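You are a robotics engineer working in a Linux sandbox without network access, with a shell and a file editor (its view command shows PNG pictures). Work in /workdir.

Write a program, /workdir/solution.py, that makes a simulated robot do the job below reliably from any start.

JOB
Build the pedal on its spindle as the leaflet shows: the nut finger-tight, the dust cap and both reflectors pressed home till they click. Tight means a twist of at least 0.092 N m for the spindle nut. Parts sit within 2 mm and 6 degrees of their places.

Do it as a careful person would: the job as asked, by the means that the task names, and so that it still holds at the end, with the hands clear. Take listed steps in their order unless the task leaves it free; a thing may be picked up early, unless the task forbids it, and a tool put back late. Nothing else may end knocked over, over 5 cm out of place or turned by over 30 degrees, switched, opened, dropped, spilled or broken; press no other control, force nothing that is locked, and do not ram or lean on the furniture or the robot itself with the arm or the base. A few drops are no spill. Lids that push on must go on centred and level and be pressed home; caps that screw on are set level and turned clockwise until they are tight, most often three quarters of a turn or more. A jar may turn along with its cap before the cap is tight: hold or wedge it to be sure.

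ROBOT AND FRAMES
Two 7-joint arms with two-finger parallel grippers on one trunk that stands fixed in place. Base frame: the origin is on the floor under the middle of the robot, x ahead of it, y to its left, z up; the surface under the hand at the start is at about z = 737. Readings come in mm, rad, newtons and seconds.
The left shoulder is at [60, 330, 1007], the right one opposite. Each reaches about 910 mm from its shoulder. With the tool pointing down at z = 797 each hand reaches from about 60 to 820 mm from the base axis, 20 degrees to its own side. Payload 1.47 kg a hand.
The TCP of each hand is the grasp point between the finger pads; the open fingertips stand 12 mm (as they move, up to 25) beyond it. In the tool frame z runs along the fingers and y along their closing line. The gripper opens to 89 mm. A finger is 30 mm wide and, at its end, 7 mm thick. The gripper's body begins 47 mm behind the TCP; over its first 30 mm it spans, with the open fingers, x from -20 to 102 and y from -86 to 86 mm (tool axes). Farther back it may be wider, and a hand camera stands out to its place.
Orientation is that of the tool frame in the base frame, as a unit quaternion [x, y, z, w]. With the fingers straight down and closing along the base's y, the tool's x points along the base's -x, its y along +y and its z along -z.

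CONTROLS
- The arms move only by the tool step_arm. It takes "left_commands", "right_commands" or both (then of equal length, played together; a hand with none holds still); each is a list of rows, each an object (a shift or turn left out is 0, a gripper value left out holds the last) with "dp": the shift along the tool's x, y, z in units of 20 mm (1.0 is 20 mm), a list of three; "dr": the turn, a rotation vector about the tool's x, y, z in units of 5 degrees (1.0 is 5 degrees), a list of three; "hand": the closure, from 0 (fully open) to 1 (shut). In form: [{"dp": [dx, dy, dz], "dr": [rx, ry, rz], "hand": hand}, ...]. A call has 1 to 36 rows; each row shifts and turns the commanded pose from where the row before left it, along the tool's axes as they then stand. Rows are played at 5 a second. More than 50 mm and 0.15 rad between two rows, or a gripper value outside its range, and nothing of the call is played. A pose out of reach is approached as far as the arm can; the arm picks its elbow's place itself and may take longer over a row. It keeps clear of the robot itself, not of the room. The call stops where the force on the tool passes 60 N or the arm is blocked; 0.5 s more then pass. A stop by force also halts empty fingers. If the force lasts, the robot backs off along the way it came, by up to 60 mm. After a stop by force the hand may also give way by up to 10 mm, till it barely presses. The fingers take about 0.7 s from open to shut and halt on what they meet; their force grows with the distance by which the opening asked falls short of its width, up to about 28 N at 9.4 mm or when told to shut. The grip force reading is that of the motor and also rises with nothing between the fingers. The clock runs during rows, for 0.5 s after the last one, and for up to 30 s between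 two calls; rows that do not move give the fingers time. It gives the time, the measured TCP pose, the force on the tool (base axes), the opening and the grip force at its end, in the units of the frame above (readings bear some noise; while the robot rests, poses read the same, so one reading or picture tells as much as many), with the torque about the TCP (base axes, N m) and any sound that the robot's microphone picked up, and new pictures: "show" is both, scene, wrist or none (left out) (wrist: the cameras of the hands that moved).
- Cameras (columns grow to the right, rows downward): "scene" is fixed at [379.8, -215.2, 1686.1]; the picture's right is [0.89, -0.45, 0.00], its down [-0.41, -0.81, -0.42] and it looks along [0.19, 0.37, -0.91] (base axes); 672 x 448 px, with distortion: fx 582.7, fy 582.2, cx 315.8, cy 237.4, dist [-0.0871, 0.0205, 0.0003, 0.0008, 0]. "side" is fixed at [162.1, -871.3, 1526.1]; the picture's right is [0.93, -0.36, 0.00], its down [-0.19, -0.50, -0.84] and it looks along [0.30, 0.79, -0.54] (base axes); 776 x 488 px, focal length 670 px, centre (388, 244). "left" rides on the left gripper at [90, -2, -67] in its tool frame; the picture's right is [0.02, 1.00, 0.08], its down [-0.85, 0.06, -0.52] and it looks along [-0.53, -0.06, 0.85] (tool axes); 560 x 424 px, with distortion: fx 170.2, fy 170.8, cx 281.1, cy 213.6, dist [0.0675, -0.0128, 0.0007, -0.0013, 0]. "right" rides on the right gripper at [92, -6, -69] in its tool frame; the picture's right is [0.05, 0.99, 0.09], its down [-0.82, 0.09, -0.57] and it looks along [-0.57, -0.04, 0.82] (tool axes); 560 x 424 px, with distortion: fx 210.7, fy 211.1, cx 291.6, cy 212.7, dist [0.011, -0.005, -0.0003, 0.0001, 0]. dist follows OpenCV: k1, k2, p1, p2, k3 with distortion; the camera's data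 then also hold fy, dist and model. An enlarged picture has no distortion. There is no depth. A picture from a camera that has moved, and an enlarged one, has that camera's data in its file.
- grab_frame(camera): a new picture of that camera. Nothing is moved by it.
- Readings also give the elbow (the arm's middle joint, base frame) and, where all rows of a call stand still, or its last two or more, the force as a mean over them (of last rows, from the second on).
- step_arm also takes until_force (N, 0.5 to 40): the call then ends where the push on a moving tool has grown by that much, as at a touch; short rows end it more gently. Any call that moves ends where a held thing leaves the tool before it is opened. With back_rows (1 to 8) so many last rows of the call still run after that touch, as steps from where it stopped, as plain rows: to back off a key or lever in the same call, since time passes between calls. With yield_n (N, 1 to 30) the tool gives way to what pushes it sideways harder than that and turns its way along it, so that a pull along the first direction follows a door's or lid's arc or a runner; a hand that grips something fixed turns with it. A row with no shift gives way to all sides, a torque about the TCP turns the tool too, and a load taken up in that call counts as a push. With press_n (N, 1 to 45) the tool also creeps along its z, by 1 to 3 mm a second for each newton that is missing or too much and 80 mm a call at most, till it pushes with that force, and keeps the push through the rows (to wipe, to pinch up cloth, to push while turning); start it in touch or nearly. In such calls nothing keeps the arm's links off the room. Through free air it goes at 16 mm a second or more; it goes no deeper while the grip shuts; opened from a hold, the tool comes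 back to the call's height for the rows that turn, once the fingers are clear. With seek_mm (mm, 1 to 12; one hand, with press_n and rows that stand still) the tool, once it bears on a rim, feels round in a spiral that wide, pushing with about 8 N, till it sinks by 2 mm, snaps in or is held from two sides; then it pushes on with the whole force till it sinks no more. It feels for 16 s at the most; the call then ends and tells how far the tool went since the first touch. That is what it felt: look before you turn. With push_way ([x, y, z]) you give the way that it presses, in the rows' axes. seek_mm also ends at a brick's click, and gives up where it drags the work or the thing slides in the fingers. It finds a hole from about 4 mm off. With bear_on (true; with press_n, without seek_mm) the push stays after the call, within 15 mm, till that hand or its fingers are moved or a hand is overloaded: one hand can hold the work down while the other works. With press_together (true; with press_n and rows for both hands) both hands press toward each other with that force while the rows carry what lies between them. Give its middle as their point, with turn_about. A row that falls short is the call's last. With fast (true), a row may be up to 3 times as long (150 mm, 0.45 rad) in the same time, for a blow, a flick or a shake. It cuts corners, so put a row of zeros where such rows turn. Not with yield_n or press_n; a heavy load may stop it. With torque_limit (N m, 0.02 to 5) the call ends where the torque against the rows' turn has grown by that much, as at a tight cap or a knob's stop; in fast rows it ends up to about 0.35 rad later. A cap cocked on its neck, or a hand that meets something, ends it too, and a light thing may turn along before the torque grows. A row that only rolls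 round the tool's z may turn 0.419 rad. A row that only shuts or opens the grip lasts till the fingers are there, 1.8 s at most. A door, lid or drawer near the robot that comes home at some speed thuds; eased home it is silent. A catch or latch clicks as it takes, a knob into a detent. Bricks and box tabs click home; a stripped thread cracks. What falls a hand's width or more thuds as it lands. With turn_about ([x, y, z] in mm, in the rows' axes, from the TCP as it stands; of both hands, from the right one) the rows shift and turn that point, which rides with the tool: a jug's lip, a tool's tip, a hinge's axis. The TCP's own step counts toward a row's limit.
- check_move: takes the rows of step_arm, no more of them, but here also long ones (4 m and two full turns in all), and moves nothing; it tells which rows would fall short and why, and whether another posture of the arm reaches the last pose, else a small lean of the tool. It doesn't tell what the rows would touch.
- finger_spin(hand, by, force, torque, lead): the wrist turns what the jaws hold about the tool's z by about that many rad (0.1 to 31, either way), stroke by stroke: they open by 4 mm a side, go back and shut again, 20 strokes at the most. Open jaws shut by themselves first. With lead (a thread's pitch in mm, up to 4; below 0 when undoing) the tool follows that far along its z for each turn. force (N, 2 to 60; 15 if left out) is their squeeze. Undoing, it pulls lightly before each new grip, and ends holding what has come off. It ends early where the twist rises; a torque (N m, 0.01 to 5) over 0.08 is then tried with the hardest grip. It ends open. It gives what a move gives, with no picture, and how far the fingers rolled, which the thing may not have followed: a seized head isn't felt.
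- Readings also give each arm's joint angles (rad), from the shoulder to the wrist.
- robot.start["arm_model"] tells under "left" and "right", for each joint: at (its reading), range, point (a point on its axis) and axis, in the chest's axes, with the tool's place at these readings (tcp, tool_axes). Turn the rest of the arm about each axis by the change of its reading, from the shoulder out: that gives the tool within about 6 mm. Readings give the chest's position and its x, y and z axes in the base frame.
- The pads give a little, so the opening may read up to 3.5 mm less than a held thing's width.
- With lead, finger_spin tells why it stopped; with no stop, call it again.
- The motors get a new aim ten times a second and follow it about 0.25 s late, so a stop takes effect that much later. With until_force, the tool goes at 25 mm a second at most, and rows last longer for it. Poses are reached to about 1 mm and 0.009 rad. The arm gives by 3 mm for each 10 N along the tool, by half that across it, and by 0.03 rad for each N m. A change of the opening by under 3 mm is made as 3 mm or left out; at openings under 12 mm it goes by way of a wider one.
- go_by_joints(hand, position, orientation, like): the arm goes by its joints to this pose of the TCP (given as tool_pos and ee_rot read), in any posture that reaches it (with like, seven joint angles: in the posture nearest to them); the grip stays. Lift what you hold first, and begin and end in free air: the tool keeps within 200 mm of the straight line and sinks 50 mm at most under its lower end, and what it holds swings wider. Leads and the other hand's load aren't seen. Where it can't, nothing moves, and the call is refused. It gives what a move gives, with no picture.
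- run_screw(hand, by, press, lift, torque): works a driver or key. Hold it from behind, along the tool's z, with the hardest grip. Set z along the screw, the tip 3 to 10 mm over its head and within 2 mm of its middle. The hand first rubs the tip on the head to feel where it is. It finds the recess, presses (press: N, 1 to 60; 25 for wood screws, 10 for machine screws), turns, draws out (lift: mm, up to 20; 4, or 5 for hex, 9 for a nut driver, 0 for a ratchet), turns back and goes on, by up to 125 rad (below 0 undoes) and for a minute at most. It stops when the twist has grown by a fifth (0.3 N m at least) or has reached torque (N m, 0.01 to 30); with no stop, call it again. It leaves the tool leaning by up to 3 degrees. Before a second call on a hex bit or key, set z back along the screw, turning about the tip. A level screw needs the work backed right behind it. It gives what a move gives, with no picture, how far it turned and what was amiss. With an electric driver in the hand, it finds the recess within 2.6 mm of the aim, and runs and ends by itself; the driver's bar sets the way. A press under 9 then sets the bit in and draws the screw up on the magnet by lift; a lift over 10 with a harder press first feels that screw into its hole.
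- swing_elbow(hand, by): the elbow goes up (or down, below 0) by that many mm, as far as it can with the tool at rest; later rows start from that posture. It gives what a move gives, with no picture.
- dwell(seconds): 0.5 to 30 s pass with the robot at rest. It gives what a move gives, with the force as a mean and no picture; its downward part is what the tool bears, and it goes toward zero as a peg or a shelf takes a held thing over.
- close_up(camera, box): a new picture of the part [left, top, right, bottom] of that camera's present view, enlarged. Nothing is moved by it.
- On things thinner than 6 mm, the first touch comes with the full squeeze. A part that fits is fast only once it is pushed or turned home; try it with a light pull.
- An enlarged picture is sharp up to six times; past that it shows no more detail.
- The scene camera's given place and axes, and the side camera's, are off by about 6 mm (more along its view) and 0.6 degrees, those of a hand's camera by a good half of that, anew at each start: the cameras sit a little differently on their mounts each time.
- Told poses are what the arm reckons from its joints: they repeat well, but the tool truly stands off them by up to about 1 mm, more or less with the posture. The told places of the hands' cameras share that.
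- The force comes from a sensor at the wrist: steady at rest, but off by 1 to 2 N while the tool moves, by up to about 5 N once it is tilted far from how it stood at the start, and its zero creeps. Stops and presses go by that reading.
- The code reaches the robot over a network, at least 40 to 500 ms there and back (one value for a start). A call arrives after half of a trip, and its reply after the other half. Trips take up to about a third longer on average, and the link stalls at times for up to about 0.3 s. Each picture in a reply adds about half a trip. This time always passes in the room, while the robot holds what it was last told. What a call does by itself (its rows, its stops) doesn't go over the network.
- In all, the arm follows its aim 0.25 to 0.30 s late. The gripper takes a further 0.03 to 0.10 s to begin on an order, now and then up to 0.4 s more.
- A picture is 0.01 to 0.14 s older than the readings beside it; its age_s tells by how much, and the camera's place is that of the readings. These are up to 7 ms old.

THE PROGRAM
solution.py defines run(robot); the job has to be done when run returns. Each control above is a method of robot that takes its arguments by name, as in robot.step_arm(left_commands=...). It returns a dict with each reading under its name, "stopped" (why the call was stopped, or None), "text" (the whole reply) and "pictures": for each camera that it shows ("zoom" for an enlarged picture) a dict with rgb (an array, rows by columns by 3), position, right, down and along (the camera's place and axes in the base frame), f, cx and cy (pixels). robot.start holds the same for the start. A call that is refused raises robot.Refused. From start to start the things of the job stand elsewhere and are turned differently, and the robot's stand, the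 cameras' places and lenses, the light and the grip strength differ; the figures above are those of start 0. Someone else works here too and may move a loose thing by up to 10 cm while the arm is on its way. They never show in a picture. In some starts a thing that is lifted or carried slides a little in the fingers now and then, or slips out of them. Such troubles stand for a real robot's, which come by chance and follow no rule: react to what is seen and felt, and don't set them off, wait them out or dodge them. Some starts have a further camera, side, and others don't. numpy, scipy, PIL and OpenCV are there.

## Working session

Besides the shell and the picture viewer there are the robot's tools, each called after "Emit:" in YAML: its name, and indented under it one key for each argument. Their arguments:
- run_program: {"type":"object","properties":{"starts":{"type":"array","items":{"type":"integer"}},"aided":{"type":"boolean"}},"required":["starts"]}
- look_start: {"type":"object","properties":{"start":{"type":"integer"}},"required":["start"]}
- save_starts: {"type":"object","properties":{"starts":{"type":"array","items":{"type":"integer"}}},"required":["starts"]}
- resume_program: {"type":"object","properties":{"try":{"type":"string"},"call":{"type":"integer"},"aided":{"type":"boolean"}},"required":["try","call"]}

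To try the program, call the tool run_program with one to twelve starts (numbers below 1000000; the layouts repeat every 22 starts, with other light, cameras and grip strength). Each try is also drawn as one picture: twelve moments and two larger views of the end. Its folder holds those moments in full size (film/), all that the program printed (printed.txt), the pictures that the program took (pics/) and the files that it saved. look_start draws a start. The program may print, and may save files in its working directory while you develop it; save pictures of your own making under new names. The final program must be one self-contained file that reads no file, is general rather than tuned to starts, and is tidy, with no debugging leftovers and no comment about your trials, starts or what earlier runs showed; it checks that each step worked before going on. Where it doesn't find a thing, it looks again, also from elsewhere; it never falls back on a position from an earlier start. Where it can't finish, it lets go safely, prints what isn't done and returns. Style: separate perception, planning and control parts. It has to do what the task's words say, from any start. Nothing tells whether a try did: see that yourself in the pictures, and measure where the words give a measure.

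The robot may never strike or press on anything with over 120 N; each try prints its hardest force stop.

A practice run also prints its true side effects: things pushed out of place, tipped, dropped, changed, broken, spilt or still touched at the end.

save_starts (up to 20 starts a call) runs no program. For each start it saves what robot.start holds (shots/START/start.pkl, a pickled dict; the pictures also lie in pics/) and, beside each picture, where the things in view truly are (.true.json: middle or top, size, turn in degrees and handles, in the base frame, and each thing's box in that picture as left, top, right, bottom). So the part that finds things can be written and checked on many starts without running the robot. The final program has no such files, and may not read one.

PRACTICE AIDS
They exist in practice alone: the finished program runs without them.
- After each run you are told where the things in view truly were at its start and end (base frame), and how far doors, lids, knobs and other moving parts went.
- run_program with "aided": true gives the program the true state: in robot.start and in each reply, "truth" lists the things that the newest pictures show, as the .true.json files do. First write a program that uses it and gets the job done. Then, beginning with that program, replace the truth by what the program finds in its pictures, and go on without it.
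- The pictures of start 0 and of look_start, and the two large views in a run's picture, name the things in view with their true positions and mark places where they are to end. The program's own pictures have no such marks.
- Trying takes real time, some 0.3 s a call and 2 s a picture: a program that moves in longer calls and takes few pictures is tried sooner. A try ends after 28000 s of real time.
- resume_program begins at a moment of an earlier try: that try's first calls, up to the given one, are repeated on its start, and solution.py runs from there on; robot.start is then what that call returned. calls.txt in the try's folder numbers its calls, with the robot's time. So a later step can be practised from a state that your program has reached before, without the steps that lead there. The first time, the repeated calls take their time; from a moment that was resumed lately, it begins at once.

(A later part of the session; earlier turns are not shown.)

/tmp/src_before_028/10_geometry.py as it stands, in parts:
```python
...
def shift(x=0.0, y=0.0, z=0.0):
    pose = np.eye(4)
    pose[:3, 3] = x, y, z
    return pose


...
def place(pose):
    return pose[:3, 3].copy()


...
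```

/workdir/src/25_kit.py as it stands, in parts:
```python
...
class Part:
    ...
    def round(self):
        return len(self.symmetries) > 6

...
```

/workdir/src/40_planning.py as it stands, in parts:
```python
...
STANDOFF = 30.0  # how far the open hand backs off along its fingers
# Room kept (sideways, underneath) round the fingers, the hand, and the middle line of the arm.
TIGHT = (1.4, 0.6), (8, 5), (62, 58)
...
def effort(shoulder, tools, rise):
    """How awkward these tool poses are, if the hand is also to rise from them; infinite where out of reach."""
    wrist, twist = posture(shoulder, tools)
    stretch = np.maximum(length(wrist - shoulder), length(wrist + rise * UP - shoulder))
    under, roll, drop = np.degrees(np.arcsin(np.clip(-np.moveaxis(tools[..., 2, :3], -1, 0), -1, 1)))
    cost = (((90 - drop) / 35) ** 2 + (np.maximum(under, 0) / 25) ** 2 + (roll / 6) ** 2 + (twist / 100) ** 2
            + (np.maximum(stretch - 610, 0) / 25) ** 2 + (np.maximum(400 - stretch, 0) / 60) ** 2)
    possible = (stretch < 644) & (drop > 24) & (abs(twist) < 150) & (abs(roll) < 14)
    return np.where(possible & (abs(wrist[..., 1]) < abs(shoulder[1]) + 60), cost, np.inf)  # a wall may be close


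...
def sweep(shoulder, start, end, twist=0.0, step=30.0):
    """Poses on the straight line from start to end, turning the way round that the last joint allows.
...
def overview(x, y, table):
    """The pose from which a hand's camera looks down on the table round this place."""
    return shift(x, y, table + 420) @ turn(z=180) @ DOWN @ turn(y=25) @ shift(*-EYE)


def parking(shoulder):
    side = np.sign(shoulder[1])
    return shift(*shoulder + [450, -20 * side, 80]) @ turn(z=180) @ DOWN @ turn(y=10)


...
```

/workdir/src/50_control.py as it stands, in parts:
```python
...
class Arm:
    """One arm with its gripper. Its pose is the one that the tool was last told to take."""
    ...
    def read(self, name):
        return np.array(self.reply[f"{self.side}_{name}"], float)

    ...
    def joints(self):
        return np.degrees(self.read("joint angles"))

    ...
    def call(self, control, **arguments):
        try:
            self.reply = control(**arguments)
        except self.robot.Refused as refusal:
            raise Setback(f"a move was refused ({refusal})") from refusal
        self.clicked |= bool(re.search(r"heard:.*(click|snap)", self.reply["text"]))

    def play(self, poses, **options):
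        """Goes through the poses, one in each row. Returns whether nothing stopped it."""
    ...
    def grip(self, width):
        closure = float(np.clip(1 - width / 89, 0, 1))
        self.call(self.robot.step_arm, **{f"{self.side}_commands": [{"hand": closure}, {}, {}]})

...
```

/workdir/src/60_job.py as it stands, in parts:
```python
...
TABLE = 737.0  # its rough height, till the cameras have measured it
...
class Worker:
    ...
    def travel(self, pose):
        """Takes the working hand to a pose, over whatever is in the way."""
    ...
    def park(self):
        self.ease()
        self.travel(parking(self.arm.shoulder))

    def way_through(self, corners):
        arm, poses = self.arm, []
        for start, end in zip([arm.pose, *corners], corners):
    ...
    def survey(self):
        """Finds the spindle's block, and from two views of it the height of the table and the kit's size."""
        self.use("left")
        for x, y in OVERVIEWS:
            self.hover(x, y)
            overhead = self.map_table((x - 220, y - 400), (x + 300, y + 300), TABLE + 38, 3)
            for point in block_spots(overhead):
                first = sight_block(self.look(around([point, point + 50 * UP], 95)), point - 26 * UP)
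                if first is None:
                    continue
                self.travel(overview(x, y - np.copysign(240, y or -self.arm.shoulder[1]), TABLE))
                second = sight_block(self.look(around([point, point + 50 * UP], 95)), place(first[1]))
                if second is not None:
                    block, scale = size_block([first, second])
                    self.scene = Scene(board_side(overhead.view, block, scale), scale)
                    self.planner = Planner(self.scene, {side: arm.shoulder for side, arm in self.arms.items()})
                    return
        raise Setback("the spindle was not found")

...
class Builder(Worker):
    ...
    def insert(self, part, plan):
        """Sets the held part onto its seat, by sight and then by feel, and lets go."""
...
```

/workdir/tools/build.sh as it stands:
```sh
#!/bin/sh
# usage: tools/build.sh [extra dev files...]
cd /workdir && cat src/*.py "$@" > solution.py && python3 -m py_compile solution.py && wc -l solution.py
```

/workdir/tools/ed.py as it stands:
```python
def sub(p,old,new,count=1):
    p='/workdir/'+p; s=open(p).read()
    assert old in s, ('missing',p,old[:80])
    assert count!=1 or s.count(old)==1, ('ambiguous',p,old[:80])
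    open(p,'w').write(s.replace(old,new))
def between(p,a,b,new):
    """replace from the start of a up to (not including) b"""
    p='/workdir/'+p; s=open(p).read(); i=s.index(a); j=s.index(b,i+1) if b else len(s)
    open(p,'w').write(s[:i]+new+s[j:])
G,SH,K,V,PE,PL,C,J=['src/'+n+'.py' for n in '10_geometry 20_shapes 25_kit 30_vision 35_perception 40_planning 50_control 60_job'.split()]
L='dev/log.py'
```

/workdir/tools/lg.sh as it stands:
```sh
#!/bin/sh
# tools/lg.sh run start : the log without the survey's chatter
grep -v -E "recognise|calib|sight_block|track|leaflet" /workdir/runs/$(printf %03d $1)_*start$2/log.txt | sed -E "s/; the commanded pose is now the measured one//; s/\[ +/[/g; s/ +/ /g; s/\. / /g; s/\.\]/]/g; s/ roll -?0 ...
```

```bash
cd /workdir && sed -n 12,30p runs/025_start63/calls.txt | tr '\n' ';'; sed -n 1,14p runs/028_start63/calls.txt | tr '\n' ';'; cat > dev/t_reach.py <<'E'

np.set_printoptions(precision=2, suppress=True, linewidth=220)
def run(robot):
    arm=Arm(robot,'left'); goal=overview(600,-180,TABLE)
    poses=sweep(arm.shoulder,arm.pose,goal,arm.twist)[1:]+[goal]*3
    def show(t): print(t,place(arm.measured)-place(arm.pose),arm.joints.round(1),arm.read('elbow'),arm.reply['time_s'])
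    for leg in np.array_split(poses,2):
        arm.play(leg); show('leg')
    for _ in range(3):
        arm.call(robot.dwell,seconds=.5); show('dwell')
    for _ in range(3):
        arm.play([arm.pose]*3); show('zeros')
    for _ in range(2):
        arm.play([shift(z=5)@arm.pose]); show('up')
    for _ in range(2):
        arm.play([shift(z=-5)@arm.pose]*4); show('down+zeros')
    print(arm.reply['text'])
E
tools/build.sh dev/t_reach.py
```

```text
12 20.9 s step_arm;13 21.1 s close_up;14 21.3 s close_up;15 24.2 s step_arm;16 24.4 s close_up;17 24.6 s close_up;18 28.0 s step_arm;19 28.1 s close_up;20 32.1 s step_arm;21 32.3 s close_up;22 32.8 s close_up;23 33.1 s close_up;24 33.3 s close_up;25 33.6 s close_up;26 33.9 s close_up;27 36.3 s close_up;28 38.4 s close_up;29 39.5 s close_up;30 40.5 s close_up;1 0.1 s grab_frame;2 0.3 s grab_frame;3 2.1 s swing_elbow;4 3.4 s swing_elbow;5 5.5 s step_arm;6 7.6 s step_arm;7 9.7 s step_arm;8 11.8 s step_arm;9 14.1 s step_arm;10 16.2 s step_arm;11 18.3 s step_arm;12 20.4 s step_arm;13 22.3 s step_arm;14 22.4 s close_up;2024 solution.py
```

Emit:
resume_program:
  try: "028_start63"
  call: 21

```text
start 63: the program ran to its end; ended at 45 s after 12 calls; force stops 0; side effects: none; picture: runs/029_start63/film.png
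truly, at the start (base frame, mm): pedal seal middle [574.0, -113.0, 758.0], turned -88.0 degrees; red sealed bearing middle [599.0, 155.0, 759.0], turned 73.0 degrees; pedal body middle [639.0, -127.0, 787.0], turned 160.0 degrees; green sealed bearing middle [665.0, 149.0, 760.0], turned -96.0 degrees; spindle nut middle [571.0, 47.0, 753.0], turned 160.0 degrees; dust cap middle [825.0, -181.0, 748.0], turned -125.0 degrees; pedal reflector middle [715.0, -111.0, 773.0], turned 77.0 degrees; pedal reflector middle [741.0, -114.0, 773.0], turned 93.0 degrees; spindle block middle [638.0, 17.0, 811.0], turned -96.0 degrees
truly, at the end (base frame, mm): pedal seal middle [574.0, -113.0, 758.0], turned -88.0 degrees; red sealed bearing middle [599.0, 155.0, 759.0], turned 73.0 degrees; pedal body middle [639.0, -127.0, 787.0], turned 160.0 degrees; green sealed bearing middle [665.0, 149.0, 760.0], turned -96.0 degrees; spindle nut middle [571.0, 47.0, 753.0], turned 160.0 degrees; dust cap middle [825.0, -181.0, 748.0], turned -125.0 degrees; pedal reflector middle [715.0, -111.0, 773.0], turned 77.0 degrees; pedal reflector middle [741.0, -114.0, 773.0], turned 93.0 degrees; spindle block middle [638.0, 17.0, 811.0], turned -96.0 degrees; pedal board middle [666.0, 14.0, 750.0], turned -96.0 degrees
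leg [ 0.5  -0.    0.07] [ 32.9  21.4  18.2  81.8 -28.6  63.3  58.7] [ 180.1  232.9 1261.9] 30.9
leg [ 3.95  4.3  -1.34] [ 41.8  36.5  17.4  59.1 -32.   71.9  60.7] [ 210.1  174.9 1213. ] 32.8
dwell [ 3.95  4.3  -1.34] [ 41.7  36.5  17.4  59.2 -32.   71.9  60.7] [ 209.9  176.1 1212.8] 34.0
dwell [ 3.95  4.3  -1.34] [ 41.7  36.5  17.4  59.2 -32.   71.9  60.7] [ 209.9  176.1 1212.8] 35.1
dwell [ 3.95  4.3  -1.34] [ 41.7  36.5  17.4  59.2 -32.   71.9  60.7] [ 209.9  176.1 1212.8] 36.3
zeros [ 3.95  4.3  -1.34] [ 41.7  36.5  17.4  59.2 -32.   71.9  60.7] [ 209.9  176.1 1212.8] 37.5
zeros [ 3.95  4.3  -1.34] [ 41.7  36.4  17.4  59.2 -32.   71.9  60.7] [ 209.9  176.1 1212.8] 38.8
zeros [ 3.95  4.3  -1.34] [ 41.7  36.4  17.4  59.2 -32.   71.9  60.7] [ 209.9  176.1 1212.8] 40.1
up [ 4.55  4.6  -3.14] [ 42.1  36.9  17.2  57.8 -32.1  73.   60.3] [ 210.1  174.1 1211.1] 41.0
up [ 4.35  4.5  -5.34] [ 42.6  37.4  17.   56.6 -32.3  74.   60. ] [ 210.1  171.1 1209. ] 41.9
down+zeros [ 4.35  4.2  -3.34] [ 42.2  36.9  17.1  57.8 -32.1  72.9  60.2] [ 210.1  172.9 1211. ] 43.4
down+zeros [ 4.15  3.9  -1.24] [ 41.8  36.5  17.2  59.1 -31.9  71.8  60.6] [ 209.1  175.1 1213. ] 44.9
time_s: 44.9
left_tool_pos: [550.9, -176.1, 1057.0]
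left_ee_rot: [0.976, -0.004, 0.22, 0.005]
left_wrist_force: [-1.2, 10.8, -0.9]
left_mean force: [-1.16, 10.91, -0.8]
left_torque: [-0.49, -0.09, -0.44]
left_gripper_width: 87.7
left_grasp_force: 0.0
left_joint angles: [0.73, 0.637, 0.3, 1.031, -0.557, 1.253, 1.058]
left_elbow: [209.1, 175.1, 1213.0]
right_tool_pos: [510.5, -318.0, 1088.7]
right_ee_rot: [0.996, -0.009, 0.088, -0.006]
right_wrist_force: [1.4, -11.5, 2.1]
right_mean force: [1.45, -11.48, 1.99]
right_torque: [0.44, 0.07, -0.14]
right_gripper_width: 86.7
right_grasp_force: 0.1
right_joint angles: [0.01, -0.239, 0.012, 1.991, 0.01, 1.213, 0.037]
right_elbow: [41.8, -330.3, 1304.0]
left joints allow a turn about the tool's z of: [4.189, -2.094]
chest position: [0.1, -0.2, 1007.1]
chest axes: [[1.0, 0.0, 0.0], [0.0, 1.0, 0.0], [0.0, 0.0, 1.0]]
```

```bash
cd /workdir && python3 - <<'E'
import sys; sys.path.insert(0,'tools')
from ed import *
sub(PL,'shoulder + [450, -20 * side, 80]','shoulder + [430, 35 * side, 110]')
sub(PL,'''    return np.where(possible & (abs(wrist[..., 1]) < abs(shoulder[1]) + 60), cost, np.inf)  # a wall may be close
''','''    outward = np.sign(shoulder[1]) * np.array([wrist[..., 1], (tools @ [0, 0, -160, 1])[..., 1]])
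    return np.where(possible & (outward.min(0) > LANE[0]) & (outward.max(0) < LANE[1]), cost, np.inf)
''')
sub(PL,'''# Room kept (sideways''','''LANE = -170, 390  # how far to its own side a wrist may be, between the parked arm and a wall
# Room kept (sideways''')
sub(J,'''        self.travel(parking(self.arm.shoulder))

''','''        self.travel(parking(self.arm.shoulder))
        self.arm.grip(13)

''')
sub(J,'y - np.copysign(240, y or -self.arm.shoulder[1])','y - np.copysign(220, y or -self.arm.shoulder[1])')
E
tools/build.sh dev/log.py
```

```text
2101 solution.py
```

Emit:
run_program:
  starts: [63,45,52,3]
  aided: true

```text
start 63: the program ran to its end; ended at 1188 s after 768 calls; force stops 0; side effects: none; picture: runs/030_start63/film.png
truly, at the start (base frame, mm): pedal seal middle [574.0, -113.0, 758.0], turned -88.0 degrees; red sealed bearing middle [599.0, 155.0, 759.0], turned 73.0 degrees; pedal body middle [639.0, -127.0, 787.0], turned 160.0 degrees; green sealed bearing middle [665.0, 149.0, 760.0], turned -96.0 degrees; spindle nut middle [571.0, 47.0, 753.0], turned 160.0 degrees; dust cap middle [825.0, -181.0, 748.0], turned -125.0 degrees; pedal reflector middle [715.0, -111.0, 773.0], turned 77.0 degrees; pedal reflector middle [741.0, -114.0, 773.0], turned 93.0 degrees; spindle block middle [638.0, 17.0, 811.0], turned -96.0 degrees
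truly, at the end (base frame, mm): pedal seal middle [638.0, 16.0, 788.0], turned -106.0 degrees; red sealed bearing middle [638.0, 16.0, 792.0], turned 47.0 degrees; pedal body middle [638.0, 16.0, 825.0], turned 74.0 degrees; green sealed bearing middle [638.0, 16.0, 860.0], turned -139.0 degrees; spindle nut middle [638.0, 16.0, 868.0], turned 167.0 degrees; dust cap middle [638.0, 15.0, 868.0], turned -109.0 degrees; pedal reflector middle [628.0, -22.0, 828.0], turned 74.0 degrees; pedal reflector middle [649.0, 53.0, 828.0], turned 75.0 degrees
seal: fitted
red bearing: fitted
body: fitted
green bearing: fitted
nut: the spindle did not show where it was
nut: fitted
dust cap: fitted
first reflector: it could not be taken from where it was last seen
first reflector: fitted
second reflector: it could not be taken from where it was last seen
second reflector: fitted
real 1128 cpu 77 views 129 elbow 400.0

start 45: the program ran to its end; ended at 1030 s after 666 calls; force stops 0; side effects: none; picture: runs/030_start45/film.png
truly, at the start (base frame, mm): pedal seal middle [574.0, -111.0, 765.0], turned 91.0 degrees; red sealed bearing middle [621.0, 176.0, 766.0], turned 74.0 degrees; pedal body middle [524.0, 180.0, 784.0], turned 14.0 degrees; green sealed bearing middle [689.0, 165.0, 767.0], turned -83.0 degrees; spindle nut middle [784.0, -33.0, 760.0], turned -89.0 degrees; dust cap middle [508.0, -80.0, 754.0], turned -70.0 degrees; pedal reflector middle [736.0, -107.0, 781.0], turned 90.0 degrees; pedal reflector middle [741.0, -152.0, 781.0], turned 83.0 degrees; spindle block middle [651.0, 25.0, 822.0], turned -99.0 degrees; pedal board middle [681.0, 20.0, 756.0], turned -99.0 degrees
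truly, at the end (base frame, mm): pedal seal middle [652.0, 25.0, 797.0], turned -178.0 degrees; red sealed bearing middle [653.0, 25.0, 802.0], turned 119.0 degrees; pedal body middle [653.0, 25.0, 837.0], turned 82.0 degrees; green sealed bearing middle [653.0, 25.0, 875.0], turned -90.0 degrees; spindle nut middle [652.0, 25.0, 883.0], turned -164.0 degrees; dust cap middle [653.0, 25.0, 884.0], turned -83.0 degrees; pedal reflector middle [658.0, 66.0, 840.0], turned 82.0 degrees; pedal reflector middle [647.0, -17.0, 840.0], turned 82.0 degrees
seal: fitted
red bearing: fitted
body: fitted
green bearing: fitted
nut: fitted
dust cap: fitted
first reflector: fitted
second reflector: fitted
real 1084 cpu 81 views 109 elbow 476.1

start 52: the program ran to its end; ended at 1176 s after 796 calls; force stops 0; side effects: none; picture: runs/030_start52/film.png
truly, at the start (base frame, mm): pedal seal middle [576.0, -236.0, 756.0], turned -101.0 degrees; red sealed bearing middle [555.0, 50.0, 757.0], turned -77.0 degrees; pedal body middle [746.0, -18.0, 787.0], turned 32.0 degrees; green sealed bearing middle [624.0, 55.0, 758.0], turned -79.0 degrees; spindle nut middle [487.0, -139.0, 739.0], turned 74.0 degrees; dust cap middle [524.0, -29.0, 757.0], turned -19.0 degrees; pedal reflector middle [751.0, -160.0, 772.0], turned 110.0 degrees; pedal reflector middle [722.0, -211.0, 772.0], turned 110.0 degrees; spindle block middle [620.0, -90.0, 812.0], turned -86.0 degrees; pedal board middle [649.0, -87.0, 747.0], turned -86.0 degrees
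truly, at the end (base frame, mm): pedal seal middle [622.0, -90.0, 788.0], turned -88.0 degrees; red sealed bearing middle [622.0, -90.0, 793.0], turned -57.0 degrees; pedal body middle [622.0, -90.0, 827.0], turned 96.0 degrees; green sealed bearing middle [622.0, -89.0, 865.0], turned -41.0 degrees; spindle nut middle [621.0, -90.0, 873.0], turned -110.0 degrees; dust cap middle [622.0, -90.0, 873.0], turned -8.0 degrees; pedal reflector middle [617.0, -49.0, 831.0], turned 99.0 degrees; pedal reflector middle [626.0, -131.0, 830.0], turned 95.0 degrees
seal: fitted
red bearing: fitted
body: fitted
green bearing: fitted
nut: fitted
dust cap: fitted
first reflector: fitted
second reflector: fitted
real 1440 cpu 82 views 115 elbow 440.9

start 3: the program ran to its end; ended at 1425 s after 1065 calls; force stops 0; side effects: none; picture: runs/030_start3/film.png
truly, at the start (base frame, mm): pedal seal middle [550.0, 58.0, 757.0], turned 88.0 degrees; red sealed bearing middle [616.0, 65.0, 758.0], turned -98.0 degrees; pedal body middle [475.0, 119.0, 774.0], turned 155.0 degrees; green sealed bearing middle [586.0, -210.0, 758.0], turned -65.0 degrees; spindle nut middle [674.0, 19.0, 752.0], turned -121.0 degrees; dust cap middle [721.0, -54.0, 757.0], turned -51.0 degrees; pedal reflector middle [723.0, -135.0, 772.0], turned 88.0 degrees; pedal reflector middle [750.0, -214.0, 772.0], turned 86.0 degrees; spindle block middle [619.0, -69.0, 809.0], turned -82.0 degrees; pedal board middle [647.0, -66.0, 748.0], turned -82.0 degrees
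truly, at the end (base frame, mm): pedal seal middle [613.0, -65.0, 787.0], turned 66.0 degrees; red sealed bearing middle [613.0, -65.0, 791.0], turned -114.0 degrees; pedal body middle [613.0, -65.0, 824.0], turned 84.0 degrees; green sealed bearing middle [613.0, -65.0, 859.0], turned -13.0 degrees; spindle nut middle [613.0, -65.0, 867.0], turned 130.0 degrees; dust cap middle [613.0, -65.0, 867.0], turned -14.0 degrees; pedal reflector middle [709.0, -105.0, 750.0], turned 12.0 degrees; pedal reflector middle [803.0, -197.0, 739.0], turned -175.0 degrees
seal: fitted
red bearing: fitted
body: fitted
green bearing: fitted
nut: it did not go on
nut: it did not go on
nut: it did not go on
nut: the spindle did not show where it was
nut: fitted
dust cap: it could not be taken from where it was last seen
dust cap: fitted
first reflector: it could not be taken from where it was last seen
first reflector: it could not be taken from where it was last seen
first reflector: it could not be taken from where it was last seen
first reflector: it could not be taken from where it was last seen
first reflector: it could not be taken from where it was last seen
first reflector: it could not be taken from where it was last seen
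first reflector: it could not be taken from where it was last seen
first reflector: it could not be taken from where it was last seen
first reflector: it could not be taken from where it was last seen
first reflector: it could not be taken from where it was last seen
Stopped, as the first reflector could not be fitted. Not done: first reflector, second reflector.
real 1679 cpu 108 views 189 elbow 425.0
```

```bash
cd /workdir && cp -r src /tmp/src_030; tools/lg.sh 30 63 | sed -E 's/v([0-9]+):/\1:/g; s/ \[\(\[.*$//' | cut -c1-230 | sed -n '/transfer body/,$p'
```

```text
296 transfer body left cost 1.4 w 30 pick [629 -125 832] face 160 lean 15 end [626 16 869] face 175 lean 15 h 0.0 foot [-10.68 0 83.1 ]
310 loose body True [639.91 -128.23 786.62] [639.91 -128.23 748.51] yaw 159.6 table 737.4 40:0.80 41:0.81 =0.81 t0.1 40:0.62 41:0.65 =0.62 t179.5 g0.927/0.926
310 transfer body left cost 1.4 w 30 pick [629 -124 832] face 160 lean 15 end [627 17 869] face 175 lean 15 h 0.0 foot [-10.68 0 83.1 ]
324 work_free True -7.6:-1 -10.8:-1 w 29.6
324 transfer body left cost 0.4 w 30 end [627 17 869] face 175 lean 15 h 0.0 foot [-10.68 0 83.1 ]
331 fixture True [638.12 15.15 749.42] yaw -5.5 42:0.80 43:0.80 =0.79 t0.1
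331 held d(tool) [-0.12 0.24 -0.64] rot [-0.18 0.19 -0.11] 44:0.74
334 held d(tool) [-0.18 -0.01 0.07] rot [-0 -0.08 -0.01] 45:0.72
340 press [9 3 1.8] 9.0 9.2:0 w 29.6
360 press [80.2 8 4 ] 79.8 79.8:1(0,-1) 79.8:1(0,-1) w 29.6
364 touch body left cost 1.2 w 0 end [638 15 891] face 144 lean -0 h None foot [0 -0 104.11]
371 fixture True [637.87 15.26 749.17] yaw -5.5 body [0.26 0.22 0.15] yaw 179.9 46:0.78 47:0.80 =0.57 t0.6 46:0.75 47:0.84 =0.74 t0.1 g0.924/0.926
371 touch body left cost 0.4 w 30 end [638 15 872] face 129 lean -0 h None foot [0 0 84.91]
378 fixture True [638.03 15.22 749.16] yaw -5.5 body [0.39 0.18 0 ] yaw 179.8 48:0.86 49:0.83 =0.82 t0.1 48:0.81 49:0.77 =0.75 t0.1 g0.925/0.926
403 fixture True [638.26 15.24 749.41] yaw -5.5 body [0.46 -0.15 0 ] yaw 89.9 50:0.66 51:0.75 =0.75 t0.2 50:0.25 51:0.26 =0.26 t0.6 50:0.60 51:0.80 =0.73 t0.1 g0.923/0.926
403 transfer green bearing left cost 1.3 w 20 pick [665 148 777] face 175 lean -0 end [638 15 890] face 145 lean -0 h 12.4 foot [0 -0 20.64]
414 loose green bearing True [665.3 148.46 759.54] [665.3 148.46 756.29] yaw -4.5 table 737.8 52:0.89 53:0.92 =0.87 t0.4
414 transfer green bearing left cost 1.3 w 20 pick [665 148 777] face 175 lean -0 end [639 16 889] face 145 lean -0 h 12.4 foot [0 -0 20.64]
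424 work_free True -10.7:0 w 20.4
424 transfer green bearing left cost 0.0 w 20 end [639 16 889] face 145 lean -0 h 12.4 foot [0 -0 20.64]
428 not reached [0.74 0.78 -0.7 ] [-0.07 -0.22 -0.31]
432 fixture True [637.99 15.2 749.19] yaw -5.5 body [0.52 -0.17 0 ] yaw 89.9 54:0.85 55:0.80 =0.61 t0.7 54:0.79 55:0.54 =0.72 t0.1 g0.924/0.926
432 held d(tool) [0.02 -0.01 -0.89] rot [0.26 0.34 0.33] 56:0.76
436 held d(tool) [0.07 -0 -0.06] rot [0.08 0.05 -0.32] 57:0.77
441 press [7.2 3 1.8] 2.7 2.7:2 2.7:4(-1,0) 2.7:3 w 20.4
446 press [7.2 3 1.8] 4.0 4.0:3(-1,0) 4.0:1 w 20.4
451 press [3.4 8 4 ] 1.7 0.0:5(-3,2) 0.3:6(-1,0) 1.4:8(-1,0) 1.7:10(-1,1) 1.7:2(-1,0) w 20.4
454 touch green bearing left cost 0.9 w 0 end [638 15 890] face 144 lean -0 h None foot [0 -0 34.24]
460 fixture True [638.33 15.05 749.11] yaw -5.5 body [0.13 -0.12 0 ] yaw 89.8 58:0.85 59:0.57 =0.50 t0.9 58:0.72 59:0.69 =0.71 t0.0 g0.924/0.926
460 mounted green bearing True [-0.09 -0.25 12.96] yaw -0.3 tilt 0.5 high -11 58:0.86 59:0.75 =0.77 t0.5
460 touch green bearing left cost 0.9 w 0 end [638 15 890] face 144 lean -0 h None foot [-0.13 -0 34.24]
482 press [22 38 3.5] 15.8 2.9:1 2.9:5(-2,1) 3.0:9(-1,1) 3.0:14(-4,2) 3.6:17(-4,3) 4.9:19(-2,1) 7.3:20(-2,2) 9.3:21(-1,0) 9.3:25(-3,2) 9.4:30(-4,2) 9.4:33(-3,2) 15.7:29(-1,1) 15.8:34(-3,1) 15.8:37(-3,1) 15.8:40(-2,1) 15.6:1 w 9.9
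489 fixture True [639.04 14.98 749.31] yaw -5.6 body [-0.84 0.15 0 ] yaw 90.0 60:0.76 61:0.84 =0.45 t1.0 60:0.71 61:0.73 =0.71 t0.6 g0.925/0.926
489 mounted green bearing True [-0.83 0.07 0.41] yaw 0.0 tilt 0.5 high -4 60:0.80 61:0.96 =0.79 t0.5
489 transfer nut right cost 6.0 w 12 pick [557 51 776] face -20 lean -5 end [645 1 897] face 114 lean -5 h 7.0 foot [-12.62 0 28.04]
496 not reached [0.2 -1.6 0.8] [0.33 -0.24 0.14]
517 not reached [-1.36 -0.46 -0.16] [0.16 -0.15 0.04]
522 loose nut True [570 48.03 755.38] [570 48.03 751.19] yaw 39.8 table 740.1 62:0.68 63:0.71 =0.66 t1.0
522 transfer nut right cost 5.9 w 12 pick [556 53 778] face -20 lean -5 end [644 4 899] face 114 lean -5 h 7.0 foot [-12.62 0 28.04]
534 work_free True -7.6:-1 -10.9:-1 w 11.9
534 transfer nut right cost 1.0 w 12 end [644 4 899] face 114 lean -5 h 7.0 foot [-12.62 0 28.04]
547 fixture True [638.31 15.49 751.62] yaw -5.4 body [0.1 -0.27 0 ] yaw 89.9 64:0.76 65:0.70 =0.66 t0.6 64:0.74 65:0.73 =0.73 t0.9 g0.924/0.926
547 held d(tool) [0.23 0.02 -0.37] rot [-0.1 0.61 0.05] 66:0.61
551 held d(tool) [0.3 -0.02 -0.26] rot [-0.09 0.12 -0.04] 67:0.64
556 press [5.8 3 1.8] 2.8 2.8:1 2.8:3 2.8:1 w 11.9
562 press [5.8 3 1.8] 4.2 4.2:2 4.2:5(-1,0) 4.2:1 w 11.9
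567 press [1.9 8 4 ] 0.2 0.0:2(-1,-1) 0.1:7(-1,-1) 0.1:8(-1,-1) 0.2:10(-2,-1) 0.1:0 w 11.9
568 is_held_down False -4.8:0(-1,0) -0.1:-1 w 11.9
571 press [3 3 1.8] -0.1 -0.1:3(-1,-1) -0.1:6(-2,-2) -0.1:1 w 11.9
576 is_held_down True 0.0:-5(2,2) 0.0:-1 w 11.9
578 touch nut right cost 0.1 w 12 end [638 15 893] face -146 lean -0 h None foot [0 0 27.35]
588 fixture True [640.77 16.64 751.76] yaw -5.4 body [-2.21 -1.05 0 ] yaw 89.7 68:0.64 69:0.67 =0.66 t0.9 68:0.73 69:0.69 =0.69 t0.6 g0.921/0.926
588 mounted nut True [-2.22 -0.79 7.61] yaw 40.1 tilt 1.3 high 40 68:0.59 69:0.76 =0.61 t1.3
588 touch nut right cost 0.1 w 12 end [641 17 893] face -145 lean -0 h None foot [0 0 27.35]
626 reply right ['fingers rolled: 6.109', 'strokes: 3', 'stopped: the grip shut on nothing'] [639 17 902] face -136 lean -0 roll 1 w 0.0 F [0.7 1.1 -0.2]
628 reply right ['fingers rolled: 0.0', 'strokes: 0', 'stopped: the jaws are shut, and hold nothing'] [639 17 902] face -136 lean -0 roll 1 w 0.0 F [0.7 0.8 -0.3]
630 reply right ['fingers rolled: 0.0', 'strokes: 0', 'stopped: the jaws are shut, and hold nothing'] [639 17 902] face -136 lean -0 roll 1 w 0.0 F [0.5 1 0 ]
632 reply right ['fingers rolled: 0.0', 'strokes: 0', 'stopped: the jaws are shut, and hold nothing'] [639 17 902] face -136 lean -0 roll 1 w 0.0 F [0.7 1.1 -0.2]
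634 reply right ['fingers rolled: 0.0', 'strokes: 0', 'stopped: the jaws are shut, and hold nothing'] [639 17 902] face -136 lean -0 roll 1 w 0.0 F [0.6 0.9 -0.2]
642 fixture True [640.91 15.61 751.7 ] yaw -5.4 body [-2.29 -0.04 0 ] yaw 89.7 70:0.66 71:0.51 =0.62 t0.9 70:0.66 71:0.76 =0.69 t0.6 g0.924/0.926
642 mounted nut True [-2.71 -0.52 6.39] yaw -4.2 tilt 2.2 high -109 70:0.73 71:0.61 =0.58 t2.2
642 touch nut right cost 0.2 w 12 end [641 16 893] face -130 lean -0 h None foot [0 0 27.35]
708 reply right ['fingers rolled: 19.024', 'strokes: 7'] [638 16 896] face 40 lean -0 roll 1 w 19.0 F [0.3 0.9 -0.2]
756 reply right ['fingers rolled: 8.378', 'strokes: 4', 'stopped: the grip shut on nothing'] [637 16 897] face 132 lean -1 w 0.0 F [0.5 0.9 -0.2]
757 reply right ['fingers rolled: 0.0', 'strokes: 0', 'stopped: the grip shut on nothing'] [637 16 897] face 132 lean -1 w 0.0 F [0.5 1 -0.3]
759 reply right ['fingers rolled: 0.0', 'strokes: 0', 'stopped: the jaws are shut, and hold nothing'] [637 16 897] face 132 lean -1 w 0.0 F [0.5 0.9 -0.3]
761 reply right ['fingers rolled: 0.0', 'strokes: 0', 'stopped: the jaws are shut, and hold nothing'] [637 16 897] face 132 lean -1 w 0.0 F [0.6 0.9 0.1]
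771 fixture True [638.3 16.52 751.74] yaw -5.5 body [-0.02 -0.34 0 ] yaw 89.9 72:0.73 73:0.76 =0.45 t0.5 72:0.69 73:0.77 =0.69 t0.5 g0.923/0.926
771 mounted nut True [-0.01 -0.28 1.35] yaw 21.1 tilt 1.4 high 5 72:0.71 73:0.79 =0.68 t1.4
771 touch nut right cost 0.3 w 12 end [638 17 893] face -104 lean -0 h None foot [0 0 27.35]
806 reply right ['fingers rolled: 5.48', 'strokes: 4', 'stopped: the twist at the wrist rose to the torque asked for'] [637 17 894] face 165 lean -0 w 19.0 F [0.7 0.9 -0.4]
815 fixture False [638.3 16.52 751.74] yaw -5.5 body [-0.02 -0.34 0 ] yaw 89.9 74:0.06 75:0.25 =0.23 t0.5
822 SETBACK the spindle did not show where it was
822 touch nut right cost 0.2 w 12 end [639 16 893] face -117 lean -0 h None foot [0 0 27.35]
831 fixture True [637.97 16.76 751.82] yaw -17.8 body [0.18 0.15 0 ] yaw 89.8 77:0.77 78:0.88 =0.76 t0.3 77:0.70 78:0.75 =0.69 t0.5 g0.925/0.926
831 mounted nut True [0.13 0.28 0.35] yaw 5.0 tilt 0.8 high 62 77:0.78 78:0.79 =0.76 t0.8
831 transfer dust cap right cost 2.5 w 30 pick [824 -181 768] face -166 lean 22 end [637 16 891] face -153 lean 22 h 0.9 foot [-10.28 -0 28.01]
845 loose dust cap True [824.1 -179.87 749.56] [824.1 -179.87 739.9 ] yaw -0.6 table 739.9 79:0.88 80:0.87 =0.86 t1.7 79:0.64 80:0.61 =0.59 t178.4
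845 transfer dust cap right cost 2.5 w 30 pick [823 -180 770] face -166 lean 22 end [636 17 891] face -153 lean 22 h 0.9 foot [-10.28 -0 28.01]
857 work_free True -4.2:-1 -10.3:-1 w 29.9
857 transfer dust cap right cost 0.4 w 30 end [636 17 891] face -153 lean 22 h 0.9 foot [-10.28 -0 28.01]
865 fixture True [637.52 16 751.86] yaw -17.9 body [-0 -0.07 0 ] yaw 90.0 81:0.80 82:0.83 =0.78 t0.4 81:0.73 82:0.75 =0.73 t0.6 g0.923/0.926
865 held d(tool) [-0.29 0.02 -0.52] rot [-0.29 0.01 0.41] 83:0.81
869 held d(tool) [0.09 0.02 -0.03] rot [-0.17 0.1 0.16] 84:0.74
874 press [7.5 3 1.8] 3.8 3.8:3(-1,-1) 4.3:1 w 29.9
877 held d(tool) [0.02 -0.01 -0 ] rot [-0.09 0.05 0.25] 85:0.73
884 press [7.5 3 1.8] 6.6 3.7:3(-1,0) 6.5:1 6.6:4(-2,-1) 6.5:1 w 29.9
887 touch dust cap right cost 0.1 w 0 end [637 16 907] face -153 lean -0 h None foot [0 -0 46.51]
893 fixture True [639.42 16.39 751.03] yaw -17.8 body [-0.71 -0.12 0 ] yaw 89.9 86:0.72 87:0.80 =0.57 t0.8 86:0.67 87:0.71 =0.66 t0.6 g0.927/0.926
893 mounted dust cap True [0.05 -0.18 1.87] yaw 3.3 tilt 0.6 high -25 86:0.83 87:0.86 =0.82 t0.6
893 touch dust cap right cost 0.2 w 0 end [639 17 906] face -138 lean -0 h None foot [-0.07 -0 46.51]
910 press [10.9 44 3.5] 7.4 5.6:2(-1,0) 5.8:6(-2,-1) 5.9:10(-2,-1) 6.0:14(-3,-2) 6.1:16(-3,-1) 6.2:21(-3,-2) 6.3:25(-4,-2) 6.4:28(-4,-2) 7.4:31(-3,-2)['heard: snap'] 6.6:2 w 0.0
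917 fixture True [638.97 16.28 751.7 ] yaw -17.8 body [-0.49 0.41 0 ] yaw 90.1 88:0.63 89:0.87 =0.69 t0.5 88:0.71 89:0.75 =0.71 t0.4 g0.923/0.926
917 mounted dust cap True [-0.08 0.08 0.45] yaw 1.6 tilt 0.3 high -8 88:0.84 89:0.85 =0.84 t0.3
917 transfer first reflector right cost 3.8 w 4 pick [714 -133 814] face 170 lean 15 end [652 53 883] face 162 lean 15 h 13.0 foot [-18.27 -0 62 ]
927 loose first reflector False [712.11 -132.81 773.65] [712.11 -132.81 749.44] yaw 80.1 table 740.6 90:0.07 91:0.07 =0.06 t1.3
927 SETBACK it could not be taken from where it was last seen
934 transfer first reflector left cost 5.1 w 4 pick [728 -111 816] face 171 lean 30 end [647 55 883] face 162 lean 30 h 13.0 foot [-28.76 -0 57.65]
954 not reached [0.6 -0.36 2.59] [-0.09 0.26 -0.1 ]
958 not reached [-0.87 0.71 -0.61] [0.27 -0.14 0.22]
959 loose first reflector True [742.06 -114.16 773.14] [742.06 -114.16 748.92] yaw 92.5 table 737.8 98:0.81 99:0.86 =0.77 t0.3
959 transfer first reflector right cost 4.0 w 4 pick [749 -114 818] face -178 lean 15 end [657 52 885] face 162 lean 15 h 13.0 foot [-24.27 -0 65.3 ]
969 not reached [-0.3 -1.5 0.6] [0.13 -0.36 -0.22]
983 loose first reflector True [742.13 -113.13 775.74] [742.13 -113.13 751.52] yaw 92.9 table 740.4 100:0.85 101:0.81 =0.82 t0.3
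983 transfer first reflector right cost 4.0 w 4 pick [749 -113 821] face -177 lean 15 end [657 53 888] face 162 lean 15 h 13.0 foot [-24.27 -0 65.3 ]
994 work_free True -3.7:-1 -7.0:-1 -10.1:-1 w 4.8
994 transfer first reflector right cost 1.3 w 4 end [657 53 888] face 162 lean 15 h 13.0 foot [-24.27 -0 65.3 ]
1002 fixture True [637.1 16.04 751.57] yaw -17.8 body [1.24 0.61 0 ] yaw 90.1 102:0.82 103:0.49 =0.74 t0.2 102:0.72 103:0.70 =0.70 t0.6 g0.925/0.926
1002 held d(tool) [-0.18 0.28 -0.66] rot [-0.41 -0.44 -0.18] 104:0.76
1006 held d(tool) [0.82 -0.18 -0.62] rot [-0.18 -0.06 0.16] 105:0.75
1013 press [9 3 1.8] 10.6 10.3:0 w 4.8
1021 press [28.2 8 4 ] 29.6 29.1:0 w 4.8
1024 touch first reflector right cost 0.9 w 0 end [655 60 883] face -128 lean 10 h None foot [-21.4 -0 74.83]
1034 fixture True [637.18 15.3 750.76] yaw -17.7 body [0.59 1.29 0 ] yaw 90.0 106:0.76 107:0.73 =0.74 t1.0 106:0.70 107:0.75 =0.70 t0.5 g0.929/0.926
1034 mounted first reflector True [0.45 -2.34 1.17] yaw 1.5 tilt 3.0 high -1 106:0.88 107:0.82 =0.82 t3.0
1034 touch first reflector right cost 1.0 w 0 end [655 60 882] face -128 lean 10 h None foot [-21.93 -0 74.74]
1048 press [10.4 20 3.5] 6.6 5.1:2 5.4:5 5.8:10(-1,-2) 6.6:13(-2,-1)['heard: snap'] 6.3:1(1,0) w 0.0
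1054 not reached [-1.5 -0.23 0.54] [0.2 -0.2 -0.32]
1058 fixture True [637.99 14.84 751.07] yaw -17.8 body [-0.48 1.51 0 ] yaw 91.0 108:0.75 109:0.75 =0.75 t0.9 108:0.71 109:0.71 =0.70 t0.5 g0.928/0.926
1058 mounted first reflector True [0.1 0.24 0.3 ] yaw -0.1 tilt 0.5 high 139 108:0.86 109:0.87 =0.83 t0.5
1058 transfer second reflector right cost 3.7 w 4 pick [691 -128 808] face 156 lean 5 end [632 -22 882] face 163 lean 5 h 13.0 foot [-10.79 -0 63.32]
1070 loose second reflector False [686.16 -125.81 768.24] [686.16 -125.81 744.02] yaw 66.3 table 740.0 110:-0.01 111:0.01 =-0.02 t0.5
1070 SETBACK it could not be taken from where it was last seen
1083 transfer second reflector right cost 4.3 w 4 pick [726 -111 819] face 168 lean 5 end [637 -23 886] face 163 lean 5 h 13.0 foot [-16.79 -0 66.62]
1101 loose second reflector True [716.06 -110.29 774.76] [716.06 -110.29 750.55] yaw 77.6 table 739.4 118:0.85 119:0.83 =0.84 t0.3
1101 transfer second reflector right cost 4.3 w 4 pick [727 -113 818] face 168 lean 5 end [638 -24 886] face 163 lean 5 h 13.0 foot [-16.79 -0 66.62]
1111 work_free True -10.5:0 w 4.8
1111 transfer second reflector right cost 1.0 w 4 end [638 -24 886] face 163 lean 5 h 13.0 foot [-16.79 -0 66.62]
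1118 fixture True [641.03 15.97 751.21] yaw -17.8 body [-2.27 -0.47 0 ] yaw 90.9 120:0.77 121:0.42 =0.73 t0.7 120:0.72 121:0.69 =0.68 t0.8 g0.925/0.926
1118 held d(tool) [-0.52 0.56 -0.26] rot [-0.61 0.26 -0.06] 122:0.83
1123 held d(tool) [0.29 -0.13 -0.07] rot [0.14 0.37 0.1 ] 123:0.81
1129 press [9 3 1.8] 8.5 1.5:0(0,-1) 5.7:0(0,-1) 6.6:0(1,0) 8.6:0(1,0) w 4.8
1137 press [30.3 8 4 ] 30.3 3.5:1(0,-1) 7.7:1(0,-1) 12.0:0(-1,-1) 16.1:0(0,-1) 20.0:0(0,-1) 24.4:1(0,-1) 28.6:0(0,-1) 30.3:1(0,-1) 30.3:0 w 4.8
1140 touch second reflector right cost 0.3 w 0 end [627 -21 881] face -107 lean -0 h None foot [-0 -0 75.63]
1150 fixture True [637.82 17.75 751.87] yaw -17.9 body [0.71 -0.4 0 ] yaw 91.2 124:0.57 125:0.84 =0.89 t0.4 124:0.73 125:0.73 =0.70 t0.4 g0.924/0.926
1150 mounted second reflector False [-0.42 0.89 12.01] yaw -0.0 high 36 124:0.00 125:0.00 =0.00 t2.1
1150 touch second reflector right cost 0.7 w 0 end [619 -26 883] face -147 lean -5 h None foot [16.72 -0 75.43]
1158 fixture True [639.04 16.76 751.91] yaw -17.8 body [-0.29 0.09 0 ] yaw 91.1 126:0.90 127:0.88 =0.82 t0.2 126:0.75 127:0.37 =0.60 t0.5 g0.923/0.926
1158 mounted second reflector True [0.69 -0.97 1.83] yaw 0.9 tilt 1.0 high 12 126:0.62 127:0.80 =0.72 t1.0
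1158 touch second reflector right cost 0.8 w 0 end [619 -26 883] face -147 lean -5 h None foot [16.45 -0 75.46]
1172 press [10.9 20 3.5] 8.1 3.2:0(-1,0) 6.3:1(-1,0) 7.0:4(-1,-1) 7.3:9(-3,-2) 8.1:12(-3,-2)['heard: snap'] 7.8:1 w 0.0
1180 fixture True [638.95 16.99 752.12] yaw -17.8 body [-0.2 -0.37 0 ] yaw 92.3 128:0.88 129:0.90 =0.82 t0.2 128:0.65 129:0.67 =0.65 t0.8 g0.923/0.926
1180 mounted second reflector True [-0.05 -0.37 -0.01] yaw 0.8 tilt 0.4 high -42 128:0.85 129:0.71 =0.73 t0.4
```

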